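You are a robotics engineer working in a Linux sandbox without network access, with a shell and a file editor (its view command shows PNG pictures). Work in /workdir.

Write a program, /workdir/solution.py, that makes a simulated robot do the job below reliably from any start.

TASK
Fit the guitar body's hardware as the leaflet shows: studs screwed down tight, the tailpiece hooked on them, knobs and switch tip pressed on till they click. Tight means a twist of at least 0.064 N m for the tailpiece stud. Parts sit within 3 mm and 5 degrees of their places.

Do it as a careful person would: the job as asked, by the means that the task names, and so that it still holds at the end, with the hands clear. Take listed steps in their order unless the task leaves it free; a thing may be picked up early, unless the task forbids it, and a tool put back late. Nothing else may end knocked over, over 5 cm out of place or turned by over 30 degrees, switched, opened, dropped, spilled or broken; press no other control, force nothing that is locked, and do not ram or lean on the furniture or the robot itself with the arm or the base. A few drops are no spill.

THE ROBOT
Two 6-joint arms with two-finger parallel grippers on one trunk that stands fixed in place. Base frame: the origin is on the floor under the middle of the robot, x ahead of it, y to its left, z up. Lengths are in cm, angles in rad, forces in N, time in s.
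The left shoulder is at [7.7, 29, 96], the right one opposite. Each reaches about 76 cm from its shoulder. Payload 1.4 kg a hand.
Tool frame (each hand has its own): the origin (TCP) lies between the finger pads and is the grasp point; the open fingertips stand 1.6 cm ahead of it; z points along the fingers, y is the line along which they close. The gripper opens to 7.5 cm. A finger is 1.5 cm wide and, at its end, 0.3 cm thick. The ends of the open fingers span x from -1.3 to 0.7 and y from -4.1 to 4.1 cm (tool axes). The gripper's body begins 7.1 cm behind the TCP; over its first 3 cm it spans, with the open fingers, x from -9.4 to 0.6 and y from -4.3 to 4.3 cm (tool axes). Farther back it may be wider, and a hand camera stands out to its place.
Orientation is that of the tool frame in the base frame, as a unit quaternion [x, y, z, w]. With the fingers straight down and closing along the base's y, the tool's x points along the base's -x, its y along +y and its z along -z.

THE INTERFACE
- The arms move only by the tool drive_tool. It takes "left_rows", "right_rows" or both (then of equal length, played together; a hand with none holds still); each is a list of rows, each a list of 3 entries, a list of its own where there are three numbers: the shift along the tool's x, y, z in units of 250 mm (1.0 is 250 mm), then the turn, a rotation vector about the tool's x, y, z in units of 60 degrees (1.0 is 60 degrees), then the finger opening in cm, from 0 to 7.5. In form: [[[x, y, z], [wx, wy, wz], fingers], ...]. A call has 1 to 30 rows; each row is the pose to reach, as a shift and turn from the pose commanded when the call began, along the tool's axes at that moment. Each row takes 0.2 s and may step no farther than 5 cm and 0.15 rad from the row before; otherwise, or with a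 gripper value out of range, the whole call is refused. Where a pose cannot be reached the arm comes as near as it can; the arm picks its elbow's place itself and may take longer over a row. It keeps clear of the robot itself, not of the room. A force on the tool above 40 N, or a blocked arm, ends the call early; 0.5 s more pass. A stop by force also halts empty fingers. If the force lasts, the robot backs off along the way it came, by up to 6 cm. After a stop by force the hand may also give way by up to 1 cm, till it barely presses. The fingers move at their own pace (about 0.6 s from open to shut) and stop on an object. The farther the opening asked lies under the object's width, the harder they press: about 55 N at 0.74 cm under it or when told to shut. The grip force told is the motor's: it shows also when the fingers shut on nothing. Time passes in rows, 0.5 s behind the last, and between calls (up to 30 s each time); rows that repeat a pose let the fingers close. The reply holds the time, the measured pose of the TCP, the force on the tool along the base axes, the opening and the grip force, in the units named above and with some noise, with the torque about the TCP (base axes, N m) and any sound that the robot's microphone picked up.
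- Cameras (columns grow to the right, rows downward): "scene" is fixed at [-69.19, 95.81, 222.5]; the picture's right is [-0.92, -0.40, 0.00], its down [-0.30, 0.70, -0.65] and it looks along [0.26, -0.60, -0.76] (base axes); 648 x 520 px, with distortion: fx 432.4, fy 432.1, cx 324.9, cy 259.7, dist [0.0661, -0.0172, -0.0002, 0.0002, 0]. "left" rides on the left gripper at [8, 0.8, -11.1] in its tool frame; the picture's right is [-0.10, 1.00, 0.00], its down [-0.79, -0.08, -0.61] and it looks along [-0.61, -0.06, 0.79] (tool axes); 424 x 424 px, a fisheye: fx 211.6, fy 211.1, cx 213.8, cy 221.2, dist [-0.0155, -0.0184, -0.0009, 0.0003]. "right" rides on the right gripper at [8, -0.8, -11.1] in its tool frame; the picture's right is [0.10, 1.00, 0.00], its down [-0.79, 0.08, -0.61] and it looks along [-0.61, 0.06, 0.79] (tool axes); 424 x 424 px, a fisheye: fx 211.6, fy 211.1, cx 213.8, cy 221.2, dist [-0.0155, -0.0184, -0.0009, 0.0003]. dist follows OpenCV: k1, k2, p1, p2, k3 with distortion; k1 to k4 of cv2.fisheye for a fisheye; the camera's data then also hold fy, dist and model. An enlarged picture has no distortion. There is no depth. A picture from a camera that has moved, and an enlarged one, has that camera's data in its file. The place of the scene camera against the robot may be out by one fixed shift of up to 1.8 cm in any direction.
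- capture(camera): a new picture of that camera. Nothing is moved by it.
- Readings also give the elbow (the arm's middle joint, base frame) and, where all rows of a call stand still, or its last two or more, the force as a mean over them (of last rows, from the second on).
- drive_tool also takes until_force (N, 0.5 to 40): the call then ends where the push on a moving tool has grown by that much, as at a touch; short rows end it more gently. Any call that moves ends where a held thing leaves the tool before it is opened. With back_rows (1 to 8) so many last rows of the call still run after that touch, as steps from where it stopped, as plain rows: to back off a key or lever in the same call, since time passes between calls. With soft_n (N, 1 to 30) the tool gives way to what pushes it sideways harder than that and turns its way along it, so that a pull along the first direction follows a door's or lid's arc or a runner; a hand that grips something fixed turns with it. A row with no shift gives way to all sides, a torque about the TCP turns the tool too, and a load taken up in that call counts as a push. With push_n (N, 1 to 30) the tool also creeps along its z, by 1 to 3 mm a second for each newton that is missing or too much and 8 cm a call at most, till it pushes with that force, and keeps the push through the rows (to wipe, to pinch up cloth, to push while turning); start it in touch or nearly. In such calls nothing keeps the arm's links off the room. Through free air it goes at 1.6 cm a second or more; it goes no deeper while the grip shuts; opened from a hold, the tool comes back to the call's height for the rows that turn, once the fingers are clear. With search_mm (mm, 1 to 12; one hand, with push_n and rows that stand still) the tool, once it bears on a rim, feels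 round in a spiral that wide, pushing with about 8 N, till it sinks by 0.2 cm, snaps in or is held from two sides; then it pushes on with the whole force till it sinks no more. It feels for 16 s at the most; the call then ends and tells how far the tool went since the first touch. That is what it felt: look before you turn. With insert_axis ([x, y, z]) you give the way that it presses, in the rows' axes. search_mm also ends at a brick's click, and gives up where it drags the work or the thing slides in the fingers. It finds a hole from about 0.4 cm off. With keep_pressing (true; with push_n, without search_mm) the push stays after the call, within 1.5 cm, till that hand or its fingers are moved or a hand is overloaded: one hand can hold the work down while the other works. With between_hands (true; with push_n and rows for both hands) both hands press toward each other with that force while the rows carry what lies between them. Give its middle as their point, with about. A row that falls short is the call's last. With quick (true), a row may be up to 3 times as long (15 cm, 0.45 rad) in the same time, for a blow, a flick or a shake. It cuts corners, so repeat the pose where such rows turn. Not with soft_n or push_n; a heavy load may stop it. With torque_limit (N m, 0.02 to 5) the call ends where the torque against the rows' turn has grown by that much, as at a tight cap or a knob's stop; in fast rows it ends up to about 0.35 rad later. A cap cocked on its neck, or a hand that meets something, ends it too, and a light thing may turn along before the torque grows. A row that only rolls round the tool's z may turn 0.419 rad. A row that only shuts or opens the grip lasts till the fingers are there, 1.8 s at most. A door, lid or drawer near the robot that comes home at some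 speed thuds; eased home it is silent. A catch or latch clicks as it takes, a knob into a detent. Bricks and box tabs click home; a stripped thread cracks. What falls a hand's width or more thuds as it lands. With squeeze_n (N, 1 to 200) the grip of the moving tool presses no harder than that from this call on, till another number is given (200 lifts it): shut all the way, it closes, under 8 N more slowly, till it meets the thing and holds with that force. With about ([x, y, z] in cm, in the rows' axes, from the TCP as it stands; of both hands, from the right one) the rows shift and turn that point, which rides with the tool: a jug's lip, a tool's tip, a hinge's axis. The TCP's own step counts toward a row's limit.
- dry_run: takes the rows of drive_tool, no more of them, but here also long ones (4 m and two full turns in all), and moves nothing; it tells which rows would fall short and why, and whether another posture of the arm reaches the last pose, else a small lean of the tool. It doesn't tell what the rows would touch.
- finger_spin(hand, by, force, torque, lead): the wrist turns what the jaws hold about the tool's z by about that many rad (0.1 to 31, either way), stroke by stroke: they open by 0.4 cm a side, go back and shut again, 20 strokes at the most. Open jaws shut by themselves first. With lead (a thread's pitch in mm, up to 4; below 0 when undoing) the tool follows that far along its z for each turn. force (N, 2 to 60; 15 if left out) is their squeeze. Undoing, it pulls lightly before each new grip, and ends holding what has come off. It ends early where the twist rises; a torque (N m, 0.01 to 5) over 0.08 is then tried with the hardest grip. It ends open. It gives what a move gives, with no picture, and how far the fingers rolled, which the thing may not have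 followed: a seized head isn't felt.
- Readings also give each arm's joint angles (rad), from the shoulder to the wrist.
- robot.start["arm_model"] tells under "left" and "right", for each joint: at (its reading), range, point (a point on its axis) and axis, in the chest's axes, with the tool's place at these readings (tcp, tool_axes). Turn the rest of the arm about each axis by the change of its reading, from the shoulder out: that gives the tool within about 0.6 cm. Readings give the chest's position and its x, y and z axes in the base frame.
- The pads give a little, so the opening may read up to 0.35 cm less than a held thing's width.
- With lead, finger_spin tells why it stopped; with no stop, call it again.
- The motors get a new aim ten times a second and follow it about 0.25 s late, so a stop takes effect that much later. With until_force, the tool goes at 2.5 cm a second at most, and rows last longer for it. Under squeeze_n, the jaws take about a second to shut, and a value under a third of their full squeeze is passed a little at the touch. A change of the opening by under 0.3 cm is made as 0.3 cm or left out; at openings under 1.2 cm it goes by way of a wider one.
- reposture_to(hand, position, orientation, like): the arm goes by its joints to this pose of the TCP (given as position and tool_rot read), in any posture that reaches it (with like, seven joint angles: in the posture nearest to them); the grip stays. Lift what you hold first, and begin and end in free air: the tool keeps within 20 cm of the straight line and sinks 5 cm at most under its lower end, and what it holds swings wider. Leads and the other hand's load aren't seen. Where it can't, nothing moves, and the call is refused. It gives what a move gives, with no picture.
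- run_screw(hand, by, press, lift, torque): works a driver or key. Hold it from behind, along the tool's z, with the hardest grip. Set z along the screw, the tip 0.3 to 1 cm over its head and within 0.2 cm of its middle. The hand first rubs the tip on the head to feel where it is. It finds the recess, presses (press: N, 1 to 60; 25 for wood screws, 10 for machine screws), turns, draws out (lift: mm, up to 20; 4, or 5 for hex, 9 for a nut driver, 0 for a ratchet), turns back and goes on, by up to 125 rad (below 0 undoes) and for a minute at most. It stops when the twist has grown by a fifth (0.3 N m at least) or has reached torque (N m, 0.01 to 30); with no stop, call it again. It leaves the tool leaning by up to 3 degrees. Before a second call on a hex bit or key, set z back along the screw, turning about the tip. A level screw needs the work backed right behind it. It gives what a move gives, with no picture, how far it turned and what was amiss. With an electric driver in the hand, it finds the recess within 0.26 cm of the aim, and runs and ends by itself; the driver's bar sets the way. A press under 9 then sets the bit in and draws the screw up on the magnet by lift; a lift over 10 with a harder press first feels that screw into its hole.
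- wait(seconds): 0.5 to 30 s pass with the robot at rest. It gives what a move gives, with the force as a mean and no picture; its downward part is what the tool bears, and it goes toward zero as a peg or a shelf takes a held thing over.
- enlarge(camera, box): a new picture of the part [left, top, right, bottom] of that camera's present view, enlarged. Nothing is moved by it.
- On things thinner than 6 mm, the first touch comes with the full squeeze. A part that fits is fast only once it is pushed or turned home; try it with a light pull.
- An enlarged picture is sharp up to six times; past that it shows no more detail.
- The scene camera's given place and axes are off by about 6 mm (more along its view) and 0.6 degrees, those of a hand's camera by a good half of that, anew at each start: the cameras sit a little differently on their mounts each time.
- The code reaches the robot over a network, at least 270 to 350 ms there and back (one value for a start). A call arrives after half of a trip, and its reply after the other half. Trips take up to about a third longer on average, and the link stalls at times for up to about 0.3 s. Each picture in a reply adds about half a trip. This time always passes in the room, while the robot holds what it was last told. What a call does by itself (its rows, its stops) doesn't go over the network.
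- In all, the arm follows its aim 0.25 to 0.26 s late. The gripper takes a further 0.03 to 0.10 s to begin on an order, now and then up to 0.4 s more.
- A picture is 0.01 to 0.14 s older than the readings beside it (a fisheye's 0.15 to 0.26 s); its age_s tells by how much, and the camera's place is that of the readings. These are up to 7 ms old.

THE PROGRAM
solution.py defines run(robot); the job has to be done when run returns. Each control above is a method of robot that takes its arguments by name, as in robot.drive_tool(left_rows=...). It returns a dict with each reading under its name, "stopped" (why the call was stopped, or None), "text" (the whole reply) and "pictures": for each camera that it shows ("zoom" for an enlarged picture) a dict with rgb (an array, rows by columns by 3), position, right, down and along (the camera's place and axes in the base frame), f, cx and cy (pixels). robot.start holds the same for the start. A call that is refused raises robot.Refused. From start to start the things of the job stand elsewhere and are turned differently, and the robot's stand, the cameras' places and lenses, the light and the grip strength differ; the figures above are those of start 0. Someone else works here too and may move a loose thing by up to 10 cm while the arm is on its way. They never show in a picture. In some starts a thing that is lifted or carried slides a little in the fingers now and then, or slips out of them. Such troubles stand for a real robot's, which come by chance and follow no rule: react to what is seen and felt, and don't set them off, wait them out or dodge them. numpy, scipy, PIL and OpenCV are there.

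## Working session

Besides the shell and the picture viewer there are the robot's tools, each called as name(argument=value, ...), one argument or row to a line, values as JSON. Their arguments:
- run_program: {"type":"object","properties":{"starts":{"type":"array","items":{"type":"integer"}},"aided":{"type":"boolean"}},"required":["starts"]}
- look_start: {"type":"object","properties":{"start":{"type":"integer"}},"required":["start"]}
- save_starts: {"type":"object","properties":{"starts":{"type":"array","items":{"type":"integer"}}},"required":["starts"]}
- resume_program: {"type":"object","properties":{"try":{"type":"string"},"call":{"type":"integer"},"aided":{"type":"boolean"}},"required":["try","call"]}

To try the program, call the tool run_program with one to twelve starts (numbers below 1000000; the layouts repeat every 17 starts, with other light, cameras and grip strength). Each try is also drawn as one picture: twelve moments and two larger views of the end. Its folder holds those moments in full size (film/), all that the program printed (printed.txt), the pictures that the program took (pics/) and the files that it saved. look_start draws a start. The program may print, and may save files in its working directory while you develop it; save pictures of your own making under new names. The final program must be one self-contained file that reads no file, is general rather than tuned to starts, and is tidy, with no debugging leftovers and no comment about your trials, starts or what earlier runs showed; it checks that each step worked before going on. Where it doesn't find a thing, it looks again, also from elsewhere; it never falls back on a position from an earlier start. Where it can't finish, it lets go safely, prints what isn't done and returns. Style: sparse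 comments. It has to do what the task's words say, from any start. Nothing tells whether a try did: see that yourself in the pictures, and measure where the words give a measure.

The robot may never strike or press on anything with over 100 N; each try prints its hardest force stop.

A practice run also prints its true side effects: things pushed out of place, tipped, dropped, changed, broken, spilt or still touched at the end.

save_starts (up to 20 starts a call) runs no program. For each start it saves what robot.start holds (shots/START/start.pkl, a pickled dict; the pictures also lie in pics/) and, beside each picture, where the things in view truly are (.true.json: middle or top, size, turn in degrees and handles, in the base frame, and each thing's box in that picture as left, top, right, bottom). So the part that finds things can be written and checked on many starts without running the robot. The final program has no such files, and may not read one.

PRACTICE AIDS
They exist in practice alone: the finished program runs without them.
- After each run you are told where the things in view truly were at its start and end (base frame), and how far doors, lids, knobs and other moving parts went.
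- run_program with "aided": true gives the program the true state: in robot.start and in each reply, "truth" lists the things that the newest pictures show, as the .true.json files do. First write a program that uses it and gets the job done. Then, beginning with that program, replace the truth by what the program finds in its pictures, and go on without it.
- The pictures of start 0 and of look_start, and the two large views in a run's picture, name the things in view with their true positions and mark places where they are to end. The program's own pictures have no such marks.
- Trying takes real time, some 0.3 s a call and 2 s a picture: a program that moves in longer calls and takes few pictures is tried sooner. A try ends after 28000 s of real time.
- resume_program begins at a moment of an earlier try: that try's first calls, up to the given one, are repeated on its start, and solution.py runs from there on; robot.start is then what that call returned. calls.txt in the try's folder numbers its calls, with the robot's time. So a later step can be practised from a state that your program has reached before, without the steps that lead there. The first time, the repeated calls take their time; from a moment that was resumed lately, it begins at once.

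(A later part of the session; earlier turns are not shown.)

```bash
cd /workdir; ls; ls src dev; wc -l src/* dev/*.py; cat src/a_geom.py src/b_shape.py src/c_body.py
```

```text
dev
pics
runs
shots
solution.py
src
start0
tab.py
dev:
S.py
a2.py
a3.py
ba.py
ba2.pkl
ba2.py
ba3.pkl
ba3.py
ba4.py
ba4_15.pkl
ba4_2.pkl
ba5.py
build.py
db.py
det.pkl
det.py
e1.py
e10.py
e11.py
e12.py
e13.py
e14.py
e15.py
e16.py
e17.py
e18.py
e19.py
e2.py
e20.py
e21.py
e22.py
e3.py
e4.py
e5.py
e6.py
e7.py
e8.py
e9.py
fing.py
fr.npy
hz.py
ke.py
ke2.py
kin.py
lib0.py
lib1.py
m.png
m2.png
mkol.py
mont.py
mt.py
ol.py
outline.npy
pf.py
plot.py
side.py
t1.py
t2.py
t3.py
t4.py
t5.py
t6.py
t7.py
views.pkl
vis0.py

src:
a_geom.py
b_shape.py
c_body.py
d_shot.py
e_chain.py
f_arm.py
g_sight.py
h_parts.py
i_work.py
    82 src/a_geom.py
   128 src/b_shape.py
    53 src/c_body.py
   161 src/d_shot.py
   134 src/e_chain.py
   175 src/f_arm.py
    99 src/g_sight.py
    82 src/h_parts.py
   102 src/i_work.py
     2 dev/S.py
     7 dev/a2.py
    18 dev/a3.py
    95 dev/ba.py
    39 dev/ba2.py
    27 dev/ba3.py
    17 dev/ba4.py
    45 dev/ba5.py
     9 dev/build.py
    18 dev/db.py
    16 dev/det.py
    19 dev/e1.py
    21 dev/e10.py
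    23 dev/e11.py
    10 dev/e12.py
    23 dev/e13.py
    23 dev/e14.py
    16 dev/e15.py
    26 dev/e16.py
    32 dev/e17.py
    18 dev/e18.py
    27 dev/e19.py
    18 dev/e2.py
    20 dev/e20.py
    51 dev/e21.py
    30 dev/e22.py
    16 dev/e3.py
    20 dev/e4.py
    21 dev/e5.py
    25 dev/e6.py
    22 dev/e7.py
    23 dev/e8.py
    13 dev/e9.py
    43 dev/fing.py
   174 dev/hz.py
    21 dev/ke.py
    18 dev/ke2.py
    25 dev/kin.py
    67 dev/lib0.py
   104 dev/lib1.py
    10 dev/mkol.py
    10 dev/mont.py
    11 dev/mt.py
    13 dev/ol.py
    26 dev/pf.py
    11 dev/plot.py
    19 dev/side.py
     6 dev/t1.py
    20 dev/t2.py
    14 dev/t3.py
    17 dev/t4.py
    16 dev/t5.py
    11 dev/t6.py
    13 dev/t7.py
    31 dev/vis0.py
  2486 total
"""Fits the hardware of a guitar body with two soft arms and their hand cameras.

Everything is planned in the body's frame (cm): z is up and zero on the body's top face,
y runs from the neck to the tail.
"""
import copy

import cv2
import numpy as np
from scipy.interpolate import CubicSpline
from scipy.spatial.transform import Rotation

inv, norm = np.linalg.inv, np.linalg.norm
X, Y, Z = np.eye(3)
DOWN = np.diag([-1.0, 1.0, -1.0])


class Trouble(Exception):
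    """A step went wrong and may be tried again."""


# ---------------------------------------------------------------- geometry

def rot(v):
    return cv2.Rodrigues(np.asarray(v, float))[0]


def turn(axis, degrees):
    return rot(np.radians(degrees) * axis)


def log(R):
    return Rotation.from_matrix(R).as_rotvec()


def unit(v):
    v = np.asarray(v, float)
    return v / np.maximum(norm(v, axis=-1, keepdims=True), 1e-12)


def pose(p=(0, 0, 0), R=np.eye(3)):
    T = np.eye(4)
    T[:3, :3], T[:3, 3] = R, p
    return T


def apply(T, P):
    return np.asarray(P, float) @ T[:3, :3].T + T[:3, 3]


def moved(T, x, pivot=None):
    """T shifted by x[:3] and turned by x[3:] about the pivot, both in outer axes."""
    c = T[:3, 3] if pivot is None else pivot
    R = rot(x[3:])
    return pose(c + R @ (T[:3, 3] - c) + x[:3], R @ T[:3, :3])


def gap(A, B):
    """The shift and turn that take pose A to pose B."""
    return np.r_[B[:3, 3] - A[:3, 3], log(B[:3, :3] @ A[:3, :3].T)]


def swing(a, b):
    """The smallest rotation that takes direction a to direction b."""
    c = np.cross(a, b)
    if norm(c) < 1e-9:
        return np.eye(3) if np.dot(a, b) > 0 else rot(np.pi * unit(np.cross(a, [1, 2, 3])))
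    return rot(unit(c) * np.arctan2(norm(c), np.dot(a, b)))


def angle(a, b):
    return np.degrees(np.arccos(np.clip(unit(a) @ unit(b), -1, 1)))


def heading(v):
    return np.degrees(np.arctan2(v[1], v[0]))


def level(degrees):
    return turn(Z, degrees) @ X


# ---------------------------------------------------------------- shapes
# edges(eye) gives the visible edge samples of a shape as an array of (point, tangent, outward).

def ring(r, z, n):
    a = (np.arange(n) + 0.5) * 2 * np.pi / n
    out = np.c_[np.cos(a), np.sin(a), 0 * a]
    return np.stack([r * out + z * Z, np.cross(Z, out), out], 1)


def stroke(a, b, out, step):
    a, b = np.asarray(a, float), np.asarray(b, float)
    n = max(1, round(norm(b - a) / step))
    points = a + (b - a) * ((np.arange(n) + 0.5) / n)[:, None]
    return np.stack([points, np.tile(unit(b - a), (n, 1)), np.tile(out, (n, 1))], 1)


def loop(corners, z, step):
    """Samples along a polygon that runs anticlockwise."""
    c = np.c_[corners, np.full(len(corners), z)]
    return np.vstack([stroke(a, b, unit(np.cross(b - a, Z)), step) for a, b in zip(c, np.roll(c, -1, 0))])


def rounded(length, width, r, n=4):
    a = np.concatenate([(k + np.linspace(0, 1, n + 1 if r else 1)) * np.pi / 2 for k in range(4)])
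    centres = np.repeat([[1, 1], [-1, 1], [-1, -1], [1, -1]], len(a) // 4, 0) * [length / 2 - r, width / 2 - r]
    points = centres + r * np.c_[np.cos(a), np.sin(a)]
    return points[norm(points - np.roll(points, 1, 0), axis=1) > 1e-6]


class Solid:
    def unhidden(self, samples, eye):
        steps = np.geomspace(0.03, self.span, 24)[:, None]
        points = samples[:, None, 0] + unit(eye - samples[:, 0])[:, None] * steps
        return samples[~self.inside(points).any(1)]

    def edges(self, eye):
        return self.unhidden(self.all_edges(eye), eye)


class Lathe(Solid):
    """A solid of revolution about z; the profile is a list of (radius, z) with rising z."""

    def __init__(self, profile, rims, step=0.12):
        self.r, self.z = np.array(profile, float).T
        self.step = step
        self.rims = np.vstack([ring(r, z, max(8, round(2 * np.pi * r / step))) for r, z in rims])
        self.rims[:, 2] += np.sign(self.rims[:, :1, 2] - self.z.mean()) * Z
        self.span = np.hypot(2 * self.r.max(), np.ptp(self.z))
        self.points = np.vstack([ring(r, z, 16)[:, 0] for r, z in profile])

    def inside(self, P):
        return (norm(P[..., :2], axis=-1) < np.interp(P[..., 2], self.z, self.r, 0, 0) - 0.005)

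    def all_edges(self, eye):
        found = [self.rims]
        for r0, z0, r1, z1 in zip(self.r, self.z, self.r[1:], self.z[1:]):
            if z1 - z0 > 0.08:
                cos = (r0 + (r1 - r0) / (z1 - z0) * (eye[2] - z0)) / (norm(eye[:2]) + 1e-9)
                for side in (-1, 1) if abs(cos) < 0.95 else ():
                    out = level(heading(eye) + side * np.degrees(np.arccos(cos)))
                    found.append(stroke(r0 * out + z0 * Z, r1 * out + z1 * Z, out, self.step))
        return np.vstack(found)


class Prism(Solid):
    """A convex polygon drawn up from z0 to z1."""

    def __init__(self, corners, z0, z1, step=0.3, foot=True):
        corners = np.asarray(corners, float)
        self.z0, self.z1 = z0, z1
        self.rims = np.vstack([loop(corners, z, step) + [[0, 0, 0], [0, 0, 0], [0, 0, up]]
                               for z, up in ((z1, 1), (z0, -1))[:1 + foot]])
        self.corners, self.step = corners, step
        self.normals = unit((np.roll(corners, -1, 0) - corners) @ [[0, -1], [1, 0]])
        self.limits = (self.normals * corners).sum(1)
        self.points = np.vstack([np.c_[corners, np.full(len(corners), z)] for z in (z0, z1)])
        self.span = norm(np.ptp(self.points, axis=0))

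    def inside(self, P):
        within = (P[..., :2] @ self.normals.T < self.limits - 0.005).all(-1)
        return within & (P[..., 2] > self.z0 + 0.005) & (P[..., 2] < self.z1 - 0.005)

    def all_edges(self, eye):
        front = self.normals @ eye[:2] > self.limits
        sides = [stroke(np.r_[self.corners[i], self.z0], np.r_[self.corners[i], self.z1],
                        np.r_[self.normals[i] + self.normals[i - 1], 0], self.step)
                 for i in np.flatnonzero(front != np.roll(front, 1))]
        return np.vstack([self.rims] + sides)


class Group(Solid):
    def __init__(self, *solids, marks=np.zeros((0, 3, 3))):
        self.solids, self.marks = solids, marks
        self.points = np.vstack([s.points for s in solids])
        self.span = norm(np.ptp(self.points, axis=0))

    def inside(self, P):
        return np.any([s.inside(P) for s in self.solids], 0)

    def all_edges(self, eye):
        return np.vstack([s.all_edges(eye) for s in self.solids] + [self.marks])


class Placed(Solid):
    def __init__(self, solid, T):
        self.solid, self.T, self.back = solid, T, inv(T)
        self.points, self.span = apply(T, solid.points), solid.span

    def inside(self, P):
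        return self.solid.inside(apply(self.back, P))

    def all_edges(self, eye):
        return carried(self.T, self.solid.all_edges(apply(self.back, eye)))


def block(low, high, step=0.15):
    centre, size = np.add(low, high) / 2, np.abs(np.subtract(high, low))
    return Prism(rounded(size[0], size[1], 0) + centre[:2], low[2], high[2], step)


def carried(T, samples):
    return samples @ T[:3, :3].T + [T[:3, 3], [0, 0, 0], [0, 0, 0]]


def shifted(samples, at):
    return samples + [np.r_[at, 0][:3], [0, 0, 0], [0, 0, 0]]


# ---------------------------------------------------------------- the guitar body

TABLE, MAT = -4.4, -4.2
CAVITIES = np.array([[0, -9.22], [0, -0.40]])
POSTS = np.array([[-3.715, 4.216], [3.715, 4.216]])
BUSHINGS = np.array([[4.113, 8.828], [-4.113, 8.828]])
POTS = np.array([[-9.233, 2.205], [-11.236, 7.42], [-9.625, 12.83]])
SWITCH = np.array([-9.018, -12.536])
OUTLINE = np.array([
#OUTLINE#
])

POST = Lathe([(0.79, 0.45), (0.79, 0.7), (0.2, 0.7), (0.2, 1.49), (0.1, 1.64)], [(0.79, 0.7), (0.1, 1.64)], 0.25)
BUSHING = Lathe([(0.625, 0), (0.625, 0.12)], [(0.625, 0.12), (0.42, 0.12)], 0.2)
POT = Group(Prism(ring(0.72, 0, 6)[:, 0, :2] @ turn(Z, 30)[:2, :2], 0, 0.31, 0.25, foot=False),
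            Lathe([(0.295, 0.31), (0.295, 1.26), (0.207, 1.43)], [(0.207, 1.43)], 0.2))
LEVER = Lathe([(0.8, 0), (0.8, 0.18), (0.5, 0.18), (0.5, 0.76), (0.18, 0.76), (0.18, 1.76), (0.1, 1.91)],
              [(0.8, 0.18), (0.5, 0.76)], 0.2)


class Body:
    def __init__(self):
        curve = CubicSpline(np.arange(len(OUTLINE)), np.c_[OUTLINE, np.zeros(len(OUTLINE))])
        t = np.arange(0, len(OUTLINE) - 1, 0.25)
        self.rim, self.along = curve(t), unit(curve(t, 1))
        self.out = np.cross(self.along, Z)
        self.fittings = [(at, shape) for places, shape in
                         ((POSTS, POST), (BUSHINGS, BUSHING), (POTS, POT), ([SWITCH], LEVER)) for at in places]
        self.cavities = [shifted(loop(rounded(8.71, 3.6, 0.72, 2), 0, 0.5), at) * [[1], [1], [-1]] for at in CAVITIES]
        self.mat = loop(rounded(32, 40, 0), MAT, 1.2)
        self.plan = np.zeros((400, 480), np.uint8)
        cv2.fillPoly(self.plan, [np.round(self.rim[:, 1::-1] * 10 + [240, 200]).astype(np.int32)], 1)

    def covers(self, P):
        i = np.clip(np.round(P[..., :2] * 10 + [200, 240]).astype(int), 0, [399, 479])
        return self.plan[i[..., 0], i[..., 1]] > 0

    def outline(self, eye, radius=0.45):
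        """The skyline of the rounded top edge, where the wall faces away from the eye."""
        view = self.rim - radius * (self.out + Z) - eye
        away = (view * self.out).sum(1)
        normal = unit(self.out * -view[:, 2:] + Z * away[:, None])
        samples = np.stack([view + eye + radius * normal, self.along, normal], 1)
        return samples[(away > 0.5) & ~self.covers(self.rim + unit(view * [1, 1, 0]) * 1.5)]

    def edges(self, eye):
        toward = eye - self.mat[:, 0]
        rise = np.linspace(0.3, -MAT + 0.6, 6)[:, None, None] / toward[:, 2:]
        mat = self.mat[~self.covers(self.mat[:, 0] + toward * rise).any(0)]
        fittings = [shifted(shape.edges(eye - np.r_[at, 0]), at) for at, shape in self.fittings]
        return np.vstack([self.outline(eye), mat] + self.cavities + fittings)
```

```bash
cd /workdir; cat src/d_shot.py src/e_chain.py
```

```text
# ---------------------------------------------------------------- pictures

def sample(image, u):
    u = np.asarray(u, np.float32)
    flat = u.reshape(-1, 2)
    flat = np.pad(flat, ((0, -len(flat) % 256 or 256), (0, 0))).reshape(-1, 256, 2)
    values = cv2.remap(image, flat, None, cv2.INTER_LINEAR, borderMode=cv2.BORDER_REPLICATE)
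    return values.reshape((-1,) + image.shape[2:])[:u.size // 2].reshape(u.shape[:-1] + image.shape[2:])


class Shot:
    """A picture and the pose T of the camera that took it."""

    def __init__(self, picture, T):
        self.T = T
        self.k = np.array(picture['dist']) if picture.get('model') == 'fisheye' else None
        self.f = np.array([picture['f'], picture.get('fy', picture['f'])])
        self.c = np.array([picture['cx'], picture['cy']]) - (0 if self.k is None else 0.5)
        self.rgb = cv2.GaussianBlur(picture['rgb'].astype(np.float32), (0, 0), 0.8)
        self.size = np.array(self.rgb.shape[1::-1])
        self.seen = np.zeros(self.rgb.shape[:2], np.float32)
        self.seen[3:-3, 3:-3] = 1
        if self.k is not None:
            self.seen *= norm(self.pixels() - self.c, axis=-1) < 0.93 * self.f[0]

    @property
    def eye(self):
        return self.T[:3, 3]

    def pixels(self):
        return np.stack(np.meshgrid(np.arange(self.size[0]), np.arange(self.size[1])), -1)

    def project(self, P):
        C = (np.asarray(P, float) - self.eye) @ self.T[:3, :3]
        if self.k is None:
            return C[..., :2] / np.maximum(C[..., 2:], 0.05) * self.f + self.c
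        r = norm(C[..., :2], axis=-1, keepdims=True) + 1e-9
        t = np.minimum(np.arctan2(r, C[..., 2:]), 1.6)
        return C[..., :2] / r * t * np.polyval(np.r_[self.k[::-1], 1], t * t) * self.f + self.c

    def ray(self, u):
        x = (np.asarray(u, float) - self.c) / self.f
        r = t = norm(x, axis=-1, keepdims=True) + 1e-9
        if self.k is None:
            t = np.arctan(r)
        else:
            for _ in range(6):
                t = np.minimum(r / np.polyval(np.r_[self.k[::-1], 1], t * t), 1.6)
        return np.concatenate([x / r * np.sin(t), np.cos(t)], -1) @ self.T[:3, :3].T

    def on_level(self, u, z):
        d = self.ray(u)
        return self.eye + d * (z - self.eye[2]) / np.minimum(d[..., 2:], -0.02)

    def scale(self, P):
        """Pixels per cm at a point."""
        across = unit(np.cross(P - self.eye, self.T[:3, 1]))
        return norm(self.project(P + 0.01 * across) - self.project(P), axis=-1) * 100

    def shows(self, P):
        return sample(self.seen, self.project(P)) > 0.99

    def block(self, points, margin=2):
        """Marks the convex hull of some points as hidden."""
        points = np.asarray(points, float)
        if self.k is not None:
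            step = np.linspace(0, 1, 5)[:, None, None, None]
            few = points[::1 + len(points) // 24]
            points = np.vstack([points, (few * step + few[:, None] * (1 - step)).reshape(-1, 3)])
        points = points[(points - self.eye) @ self.T[:3, 2] > 0.5]
        if len(points) > 2:
            hull = cv2.convexHull(np.round(np.clip(self.project(points), -9000, 9000)).astype(np.int32))
            cv2.fillConvexPoly(self.seen, hull, 0)
            cv2.polylines(self.seen, [hull], True, 0, 2 * int(margin) + 1)

    def patch(self, P, span, px):
        """A pinhole view about a point, span cm wide at px pixels a cm."""
        n, ahead = int(span * px), unit(P - self.eye)
        view = copy.copy(self)
        view.T = pose(self.eye, swing(self.T[:3, 2], ahead) @ self.T[:3, :3])
        view.k, view.f, view.c, view.size = None, np.full(2, px * norm(P - self.eye)), np.full(2, n / 2), np.array([n, n])
        u = self.project(self.eye + view.ray(view.pixels()))
        blur = 0.4 * self.scale(P) / px
        view.rgb = sample(cv2.GaussianBlur(self.rgb, (0, 0), blur) if blur > 0.6 else self.rgb, u)
        view.seen = sample(self.seen, u)
        return view

    def teal(self):
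        r, g = self.rgb[..., 0], self.rgb[..., 1]
        return 250 * np.clip((g - r) / (g + r + 25), -0.02, 0.2)


def match(samples, shot, reach, channel=None):
    """Seeks an edge across each sample. With a channel, it must fall toward the outside."""
    P = samples[:, 0]
    u = shot.project(P)
    along = unit(shot.project(P + 0.01 * samples[:, 1]) - u)
    n = along[:, ::-1] * [1, -1]
    n *= np.where((n * (shot.project(P + 0.01 * samples[:, 2]) - u)).sum(1) < 0, -1, 1)[:, None]
    offset = np.arange(-np.ceil(reach) - 1.5, np.ceil(reach) + 1.6, 0.5)
    line = u[:, None] + n[:, None] * offset[:, None]
    image = shot.rgb if channel is None else channel
    profile = sum(sample(image, line + k * along[:, None]) for k in (-1.2, 0, 1.2)) / 3
    rise = profile[:, 2:] - profile[:, :-2]
    if channel is None:
        strength = 100 * norm(rise, axis=2) / (40 + profile[:, 1:-1].mean(2))
    else:
        strength = -rise
    a, b, c, offset = strength[:, :-2], strength[:, 1:-1], strength[:, 2:], offset[2:-2]
    clear = sample(shot.seen, line[:, 2:-2]) > 0.99
    peak = (b >= a) & (b > c) & (b > 3.5) & clear
    score = peak * np.sqrt(np.clip(b, 0, 25)) * np.exp(-0.5 * (offset / (0.7 * reach)) ** 2)
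    i, k = np.arange(len(u)), score.argmax(1)
    a, b, c = a[i, k], b[i, k], c[i, k]
    shift = offset[k] + np.clip(0.25 * (a - c) / np.minimum(a - 2 * b + c, -1e-6), -0.25, 0.25)
    return u + n * shift[:, None], n, (score[i, k] > 0) * np.minimum(b / 10, 1), clear[:, len(offset) // 2]


class Fit:
    """Moves a shape's pose T until its edges lie on those of the pictures.

    The prior is a covariance (or six deviations) of the shift and of the turn about the pivot.
    """

    def __init__(self, shape, T, shots, prior, reaches, pivot=None, channel=None, mean=None):
        pivot = T[:3, 3] if pivot is None else pivot
        prior = np.asarray(prior, float)
        stiff = inv(np.diag(prior ** 2) if prior.ndim == 1 else prior)
        channels = [channel(shot) if channel else None for shot in shots]
        mean = T if mean is None else mean
        x, self.T = np.r_[apply(T @ inv(mean), pivot) - pivot, gap(mean, T)[3:]], T
        for reach in reaches:
            found, self.count = [], 0
            for shot, image in zip(shots, channels):
                local = shape.edges(apply(inv(self.T), shot.eye))
                samples = carried(self.T, local)
                keep = shot.shows(samples[:, 0])
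                if keep.sum() > 2:
                    px = np.clip(reach * np.median(shot.scale(samples[keep, 0])), 1.5, 45)
                    u, n, weight, clear = match(samples[keep], shot, px, image)
                    found.append((shot, local[keep, 0], u, n, weight, max(px / 3, 0.6)))
                    self.count += clear.sum()
            self.hits = 0
            for _ in range(4):
                self.info, pull, self.hits = np.zeros((6, 6)), np.zeros(6), 0
                for shot, local, u, n, weight, sigma in found:
                    P = apply(self.T, local)
                    here = shot.project(P)
                    r = ((here - u) * n).sum(1)
                    G = ((shot.project(P + 0.01 * np.eye(3)[:, None]) - here) * n).sum(2).T * 100
                    J = np.c_[G, np.cross(P - pivot - x[:3], G)]
                    w = weight / (1 + (r / (1.5 * sigma)) ** 2) ** 2
                    self.hits += w.sum()
                    self.info += J.T * w @ J / sigma ** 2
                    pull += J.T @ (w * r) / sigma ** 2
                x = x - np.linalg.solve(self.info + stiff, pull + stiff @ x)
                self.T = moved(mean, x, pivot)
        self.x, self.stiff = x, stiff
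        self.support = self.hits / max(self.count, 12)


# ---------------------------------------------------------------- kinematics

JOINTS = [0, 1, 3, 4, 5, 6]


def lever(r):
    """Carries a shift and turn over to a point that lies r farther on."""
    M = np.eye(6)
    M[:3, 3:] = np.cross(np.eye(3), r).T
    return M


def frame(columns, p=(0, 0, 0)):
    return pose(p, Rotation.from_matrix(np.array(columns, float).T).as_matrix())


class Chain:
    """An arm as the robot itself reckons it."""

    MASSES = np.array([1.47, 0.98, 0.47, 0.4, 0.7])

    def __init__(self, model, chest):
        self.zero, self.range = np.array(model['at'])[JOINTS], np.array(model['range'])[JOINTS]
        self.points, self.axes = np.array(model['point'])[JOINTS] + chest, unit(model['axis'])[JOINTS]
        self.home = frame(model['tool_axes'], np.array(model['tcp']) + chest)

    def forward(self, q):
        """The tool's pose, its Jacobian and the torques of gravity."""
        R, t, axes, points = np.eye(3), np.zeros(3), np.zeros((6, 3)), np.zeros((6, 3))
        for i in range(6):
            axes[i], points[i] = R @ self.axes[i], R @ self.points[i] + t
            R = R @ rot(self.axes[i] * (q[i] - self.zero[i]))
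            t = points[i] - R @ self.points[i]
        T = pose(t, R) @ self.home
        centres = np.vstack([(points[1:-1] + points[2:]) / 2, points[5] + T[:3, :3] @ [1, 0, 3]])
        moments = np.cumsum((self.MASSES[:, None] * centres)[::-1], 0)[::-1]
        moments -= np.cumsum(self.MASSES[::-1])[::-1, None] * points[1:]
        gravity = np.r_[0, 0.0981 * (axes[1:, 1] * moments[:, 0] - axes[1:, 0] * moments[:, 1])]
        return T, np.vstack([np.cross(axes, T[:3, 3] - points).T, axes.T]), gravity

    def tool(self, q):
        return self.forward(q)[0]

    def postures(self, T):
        """Elbow-up joint angles for many poses at once; one out of reach gets a straight elbow."""
        x, z = T[..., :3, 0], T[..., :3, 2]
        wrist = T[..., :3, 3] - 4.4 * x - 16.63 * z - np.r_[self.points[0, :2], self.points[1, 2]]
        out, hand = unit(wrist * [1, 1, 0]), self.axes[0, 2]
        side = np.cross(Z, out)
        pitch = np.arctan2((z * out).sum(-1), z[..., 2]) % (2 * np.pi)
        r, h = (wrist * out).sum(-1) - 2 - 7.4 * np.sin(pitch), wrist[..., 2] - 7.4 * np.cos(pitch)
        bend = np.arccos(np.clip((r * r + h * h - 26.4 ** 2 - 25.22 ** 2) / (2 * 26.4 * 25.22), -1, 1))
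        shoulder = np.arctan2(r, h) - np.arctan2(25.22 * np.sin(bend), 26.4 + 25.22 * np.cos(bend))
        elbow, ahead = bend + 0.24, out * np.cos(pitch)[..., None] - Z * np.sin(pitch)[..., None]
        return np.stack([hand * np.arctan2(out[..., 1], out[..., 0]), shoulder, elbow, pitch - shoulder - elbow,
                         np.arccos(np.clip(hand * (z * side).sum(-1), -1, 1)),
                         -hand * np.arctan2((T[..., :3, 1] * ahead).sum(-1), (x * ahead).sum(-1))], -1)

    def room(self, q):
        """How far the joints are from their limits and the elbow from being straight."""
        return np.minimum(np.minimum(q - self.range[:, 0], self.range[:, 1] - q).min(-1), 0.4 * (q[..., 2] - 0.45))


class Calibration:
    """Learns from sightings of the body where the tool truly is at given joint readings.

    Unknown are the arm's base, its joints' offsets, their sag and backlash, and the tool's seat.
    """

    MEAN = np.r_[np.zeros(18), -0.002, -0.001, -0.0003, -0.0008, -0.001, -0.0008, np.zeros(6)]
    SPREAD = np.r_[3, 3, 0.8, 0.015, 0.015, 0.04, [0.04] * 6, 1e-6, 0.002, 0.004, 0.015, 0.02, 1e-6,
                   [0.001] * 6, [0.15] * 3, [0.008] * 3]
    NOISE = np.diag(np.r_[[0.05] * 3, [0.002] * 3] ** 2)

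    def __init__(self, chain, base):
        self.chain = chain
        self.restart(base)

    def restart(self, base):
        self.base, self.x, self.cov, self.sightings = base, self.MEAN.copy(), np.diag(self.SPREAD ** 2), []
        self.bias, self.bias_at = np.zeros(6), np.zeros(6)

    def model(self, q, way):
        x, gravity = self.x, self.chain.forward(q)[2]
        T, J, _ = self.chain.forward(q + x[6:12] + x[12:18] * gravity + x[18:24] * way)
        shoulder = apply(self.base, self.chain.points[1])
        base = moved(self.base, x[:6], shoulder)
        T = base @ T @ pose(x[24:27], rot(x[27:]))
        J = np.kron(np.eye(2), base[:3, :3]) @ J
        return T, J, np.hstack([lever(T[:3, 3] - shoulder - x[:3]), J, J * gravity, J * way, np.kron(np.eye(2), T[:3, :3])])

    def predict(self, q, way):
        """The model, with what it missed at the latest sighting if that was near."""
        T, J, _ = self.model(q, way)
        return moved(T, self.bias * np.exp(-(norm(q - self.bias_at) / 0.6) ** 2)), J

    def doubt(self, q, way):
        H = self.model(q, way)[2]
        return H @ self.cov @ H.T + 4 * self.NOISE

    def learn(self, q, way, T, info):
        weight = np.linalg.solve(np.eye(6) + info @ self.NOISE, info)
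        self.sightings = [s for s in self.sightings if norm(s[0] - q) > 0.08][-50:] + [(q, way, T, weight)]
        for _ in range(3 if len(self.sightings) < 6 else 1):
            A, b = np.diag(self.SPREAD ** -2), (self.MEAN - self.x) / self.SPREAD ** 2
            for at, moving, seen, W in self.sightings:
                guess, _, H = self.model(at, moving)
                r = gap(guess, seen)
                trust = 1 / (1 + r @ W @ r / 30) if len(self.sightings) > 5 else 1
                A, b = A + trust * H.T @ W @ H, b + trust * H.T @ W @ r
            self.cov = inv(A)
            self.x = self.x + self.cov @ b
        self.bias, self.bias_at = self.NOISE @ weight @ gap(self.model(q, way)[0], T), q

    def solve(self, T, q, way=0):
        for _ in range(25):
            guess, J = self.predict(q, way)
            step = np.linalg.lstsq(J, gap(guess, T), rcond=None)[0]
            q = q + step / max(1, abs(step).max() / 0.5)
            if abs(step).max() < 2e-5:
                return q
        return None

    def postures(self, T):
        base = moved(self.base, self.x[:6], apply(self.base, self.chain.points[1]))
        return self.chain.postures(inv(base) @ T) - self.x[6:12] - self.x[12:18] * [0, 10, 5, 1, 0, 0]

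    def posture(self, T):
        q = self.solve(T, self.postures(T))
        if q is None or self.chain.room(q) < 0.02:
            raise Trouble('a pose is out of reach')
        return q
```

```bash
cd /workdir; cat src/f_arm.py src/g_sight.py
```

```text
# ---------------------------------------------------------------- arms

SLACK = np.array([6, 25, 14, 13, 13, 13]) / 1000     # half of each joint's dead band
SAG = np.array([0, -4, -1, -1, 0, 0]) / 1000         # its middle
SUBSETS = [np.flatnonzero([k >> j & 1 for j in range(6)]) for k in range(1, 64)]


class Fingers:
    """The outline of the fingertips in the tool frame."""

    def __init__(self, width):
        self.half = width / 2

    def edges(self, eye):
        outer = np.vstack([stroke([0.62, 0.31, 1.3], [0.58, 0.72, -0.9], Y, 0.15),
                           stroke([0.59, 0.07, 1.57], [0.59, 0.25, 1.57], Z, 0.04)])
        inner = np.vstack([stroke([0.45, 0.014, 1.6], [-0.55, 0.014, 1.6], -Y, 0.2),
                           stroke([-1.1, 0.02, 1.15], [-3.4, 0.07, -1.9], -Y, 0.4)])
        return np.vstack([shifted(np.vstack([outer, inner]) if self.half - side * eye[1] > 0.5 else outer,
                                  [0, self.half]) * [1, side, 1] for side in (-1, 1)])

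    def points(self):
        """Points all over the hand, its camera and the wrist."""
        levels = ((1.7, -0.75, 0.3), (0.9, -1.4, 0.45), (0, -2.1, 0.6), (-1.2, -3, 0.8), (-3, -4.8, 1.2), (-5, -7, 1.5))
        finger = np.array([(x, self.half + y, z) for z, back, thick in levels
                           for x in np.linspace(back, 0.65, 4) for y in (0, thick)])
        body = [(x, y * half, z) for z, half in ((-7.1, 4.5), (-10, 5.5), (-14, 4.5), (-19, 4))
                for x in np.linspace(-9.4, 0.6, 6) for y in np.linspace(-1, 1, 6)]
        camera = [(x, y, z) for x, z in ((4, -10.5), (7, -10), (9.8, -11.8), (10.5, -14)) for y in (-2.5, 0, 2.5)]
        return np.vstack([finger, finger * [1, -1, 1], body, camera])

    def hulls(self):
        levels = [(1.62, -0.8, 0.3), (-1.15, -3.0, 0.8), (-7.2, -9.4, 4.0)]
        rings = [np.array([(x, self.half + y, z) for x in (0.66, back) for y in (0, thick)]) for z, back, thick in levels]
        fingers = [np.vstack(rings[k:k + 2]) * [1, side, 1] for k in (0, 1) for side in (-1, 1)]
        return fingers + [np.array([(x, y, z) for x in (1.2, -9.4) for y in (-7, 7) for z in (-6.6, -16)])]


class Arm:
    def __init__(self, robot, side, base):
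        self.robot, self.side, self.grip = robot, side, 7.5
        self.chain = Chain(robot.start['arm_model'][side], robot.start['chest position'])
        self.cal = Calibration(self.chain, base)
        self.q, self.way = np.array(robot.start[side + '_joint angles'])[JOINTS], np.zeros(6)
        self.read(robot.start)
        self.aim, self.edges = self.q.copy(), SAG + np.outer([-1, 1], SLACK)
        self.lens = robot.start['pictures'][side]
        self.mount = inv(self.chain.tool(self.q)) @ frame([self.lens[k] for k in ('right', 'down', 'along')],
                                                         self.lens['position'])

    def read(self, reply):
        q = np.array(reply[self.side + '_joint angles'])[JOINTS]
        T, J, _ = self.chain.forward(q)
        q += J[:3].T @ np.linalg.solve(J[:3] @ J[:3].T + 800 * np.eye(3), reply[self.side + '_position'] - T[:3, 3])
        self.q = q
        self.force, self.width = np.array(reply[self.side + '_force']), reply[self.side + '_gripper_width']
        return reply

    @property
    def tool(self):
        return self.cal.predict(self.q, self.way)[0]

    @property
    def camera(self):
        return self.tool @ self.mount

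    def send(self, aims, **options):
        """Commands a list of joint angles, in as many rows and calls as they need."""
        steps = [self.aim]
        for aim in aims:
            d = gap(self.chain.tool(steps[-1]), self.chain.tool(aim))
            steps += list(np.linspace(steps[-1], aim, int(max(norm(d[:3]) / 4.5, norm(d[3:]) / 0.135)) + 2)[1:])
        for first in range(1, len(steps), 30):
            origin = inv(self.chain.tool(self.aim))
            shifts = [origin @ self.chain.tool(aim) for aim in steps[first:first + 30]]
            rows = [[list(D[:3, 3] / 25), list(log(D[:3, :3]) * 3 / np.pi), self.grip] for D in shifts]
            reply = self.read(self.robot.drive_tool(**{self.side + '_rows': rows}, **options))
            self.aim = steps[first:first + 30][-1]
            if reply['stopped']:
                self.aim = self.q.copy()
                break
        return reply

    def follow(self, path, hold=2, free=True, **options):
        """Moves freely along joint angles, each joint led by its dead band, and eases off at the end."""
        start, last, way, aims = self.q, self.q, np.zeros(6), []
        for q in path:
            moving = abs(q - last) > 0.001
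            turned = np.where(moving, np.sign(q - last), way)
            lead = np.where(turned > 0, self.edges[1], np.where(turned < 0, self.edges[0], self.aim - self.q))
            if (turned != way).any():
                aims.append(last + lead - turned * 0.3 * SLACK)
            way, last = turned, np.where(moving, q, last)
            aims.append(last + lead)
        self.way = np.where(way, way, self.way)
        reply = self.send(aims + aims[-1:] * hold + [aims[-1] - 0.5 * way * SLACK], **options)
        short = last - self.q
        if not free and not reply['stopped']:
            return reply
        if reply['stopped'] or abs(short).max() > 0.06:
            self.aim = self.q + np.clip(self.aim - self.q, *self.edges)
            raise Trouble('the %s arm was held up (%s)' % (self.side, reply['stopped']))
        stuck = abs(self.q - start) < 0.0008
        change = np.where(stuck, way * 0.002 + short * 0.4, short * 0.4)
        self.edges += np.array([way < 0, way > 0]) * np.clip(change, -0.005, 0.005)
        self.edges = np.clip(self.edges, SAG + np.outer([-2, 0.1], SLACK), SAG + np.outer([-0.1, 2], SLACK))
        return reply

    def path(self, T, step=2.5):
        """Joint angles along a straight line."""
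        here = self.tool
        d, path = gap(here, T), [self.q]
        for share in np.linspace(0, 1, int(max(norm(d[:3]), 28 * norm(d[3:])) / step) + 2)[1:]:
            q = self.cal.solve(moved(here, share * d), path[-1], self.way)
            if q is not None:
                q = self.cal.solve(moved(here, share * d), q, np.where(abs(q - self.q) > 0.004, np.sign(q - self.q), self.way))
            if q is None or self.chain.room(q) < 0:
                raise Trouble('a pose is out of reach')
            path.append(q)
        return path[1:]

    def line(self, T, step=2.5, **options):
        return self.follow(self.path(T, step), **options)

    def swing(self, T):
        """Moves by the joints."""
        q = self.cal.posture(T)
        n = int(max(norm(T[:3, 3] - self.tool[:3, 3]) / 3.5, abs(q - self.q).max() / 0.1)) + 2
        return self.follow(np.linspace(self.q, q, n)[1:])

    def settle(self, T, within, point=(0, 0, 0), tries=12):
        """Nudges the joints that help most, until a point of the tool is in place.

        within holds the errors allowed: along x, y, z in cm, and about them in degrees.
        """
        within = np.r_[within[:3], np.radians(within[3:])]
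        for _ in range(tries):
            here, J = self.cal.predict(self.q, self.way)
            scale = lever(here[:3, :3] @ point) / within[:, None]
            error, J = scale @ gap(here, T), scale @ J
            if norm(error) < 1:
                return True
            best = np.inf
            for joints in SUBSETS:
                A = J[:, joints]
                step = np.linalg.solve(A.T @ A + 100 * np.eye(len(joints)), A.T @ error)
                cost = norm(error - A @ step) ** 2 + norm(A * 0.0015) ** 2
                if cost < best and abs(step).min() > 0.0005:
                    best, change = cost, np.bincount(joints, step, 6)
            if best == np.inf:
                return True
            lash = -self.cal.x[18:24] * (np.sign(change) - self.way) * (change != 0)
            self.follow([self.q + np.sign(change) * np.maximum(abs(change + lash), 0.0011)], hold=1)
        return False

    def jaws(self, width, **options):
        self.grip = width
        return self.send([self.aim] * 3, **options)

    def picture(self, at=None, span=3.0, fingers=True):
        """The whole view, or the part of it that is span cm wide about a point."""
        if at is None:
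            picture = self.robot.capture(camera=self.side)['pictures'][self.side]
        else:
            whole = Shot(self.lens, self.camera)
            half = np.clip(whole.scale(at) * span / 2, 12, 130)
            u = np.clip(whole.project(at), half, whole.size - half)
            box = [int(round(v)) for v in np.r_[u - half, u + half]]
            picture = self.robot.enlarge(camera=self.side, box=box)['pictures']['zoom']
        shot = Shot(picture, self.camera)
        for hull in Fingers(self.width).hulls() if fingers else ():
            shot.block(apply(self.tool, hull), 3)
        return shot


# ---------------------------------------------------------------- finding the body

class Skyline:
    def __init__(self, body):
        self.edges = body.outline


def grid(low, high, step, z):
    x, y = np.meshgrid(np.arange(low[0], high[0], step), np.arange(low[1], high[1], step), indexing='ij')
    return np.stack([x, y, np.full_like(x, z, float)], -1)


def body_in(shot, body):
    """Where the body's plan best covers the teal of a picture, and how much of it does."""
    P = grid(shot.eye[:2] - 60, shot.eye[:2] + 60, 0.6, 0)
    u = shot.project(P)
    dull = sample(shot.rgb, u).min(-1) < 215
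    votes = (np.where(sample(shot.teal(), u) > 28, 1, -0.6 * dull) * shot.shows(P)).astype(np.float32)
    local, best = grid([-24, -24], [24.1, 24.1], 0.6, 0), (0, None)
    for yaw in range(-180, 180, 5):
        inside = body.covers(local @ turn(Z, yaw)).astype(np.float32)
        plan = 2 * inside - cv2.dilate(inside, np.ones((9, 9)))
        score = cv2.matchTemplate(votes, plan, cv2.TM_CCORR) / inside.sum()
        i, j = np.unravel_index(score.argmax(), score.shape)
        if score[i, j] > best[0]:
            best = score[i, j], pose(P[i + 40, j + 40], turn(Z, yaw))
    return best


class Bench:
    """Both arms and what they know of the body."""

    def __init__(self, robot):
        self.robot, self.body, self.fitted = robot, Body(), []
        base = pose([-42, 0, -78.4])
        self.left, self.right = Arm(robot, 'left', base), Arm(robot, 'right', base)

    def cover(self, shot, arm):
        for shape, T in self.fitted:
            shot.block(apply(T, shape.points), 2)
        other = self.right if arm is self.left else self.left
        for hull in Fingers(other.width).hulls():
            shot.block(apply(other.tool, hull), 8)
        return shot

    def sight(self, arm, shots, least=0.35):
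        """Corrects the arm's calibration, and the pictures' poses, by the body's edges in them."""
        tool, doubt = arm.tool, arm.cal.doubt(arm.q, arm.way)
        corners = np.vstack([lever(np.array([x, y, 0]) - tool[:3, 3])[:2] for x in (-9, 9) for y in (-12, 12)])
        reach = 2.5 * np.sqrt(np.diag(corners @ doubt @ corners.T).max())
        masked = [self.cover(copy.deepcopy(shot), arm) for shot in shots]
        T = np.eye(4)
        if reach > 0.9:
            T = Fit(Skyline(self.body), T, masked[:1], doubt, np.geomspace(min(reach, 4), 0.4, 5), tool[:3, 3], Shot.teal).T
        fit = Fit(self.body, T, masked, doubt, np.geomspace(np.clip(reach, 0.3, 0.7), 0.08, 4), tool[:3, 3], mean=np.eye(4))
        self.last = fit, masked
        if fit.support < least:
            return False
        arm.cal.learn(arm.q, arm.way, inv(fit.T) @ tool, fit.info)
        for shot in shots:
            shot.T = arm.camera
        return True

    def find_body(self, arm):
        for x, y in ((37, 9), (31, 4), (43, 18), (26, -2), (30, 20)):
            try:
                arm.swing(arm.cal.base @ pose([x, y if arm is self.left else -y, 96], self.facing(arm)))
            except Trouble:
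                continue
            shot = arm.picture()
            share, T = body_in(shot, self.body)
            if share > 0.3:
                for each in (self.left, self.right):
                    if each is arm or not each.cal.sightings:
                        each.cal.restart(inv(T) @ arm.cal.base if each is not arm else each.cal.base)
                arm.cal.restart(inv(T) @ arm.cal.base)
                shot.T = arm.camera
                if self.sight(arm, [shot]):
                    return
        raise Trouble('the body is not in sight')

    def facing(self, arm):
        return turn(Z, -35 if arm is self.left else 45) @ turn(Y, -4) @ DOWN

    def find_fingers(self, arm):
        """Finds where the camera truly sits on the hand."""
        arm.jaws(7.5)
        tool = arm.tool
        shots = [arm.picture(apply(tool, [0, side * 3.9, 0.3]), 4.2, fingers=False) for side in (-1, 1)]
        fit = Fit(Fingers(arm.width), tool, shots, [0.5, 0.3, 0.6] + [0.005] * 3, np.geomspace(0.7, 0.03, 8),
                  arm.camera[:3, 3], lambda shot: -100 * np.log(shot.rgb[..., 1] + 10))
        self.last = fit, shots
        if fit.support > 0.5:
            arm.mount = inv(fit.T) @ tool @ arm.mount
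            arm.cal.sightings = [(q, way, T @ inv(tool) @ fit.T, W) for q, way, T, W in arm.cal.sightings]
            arm.cal.learn(*arm.cal.sightings[-1])
        return fit.support > 0.5
```

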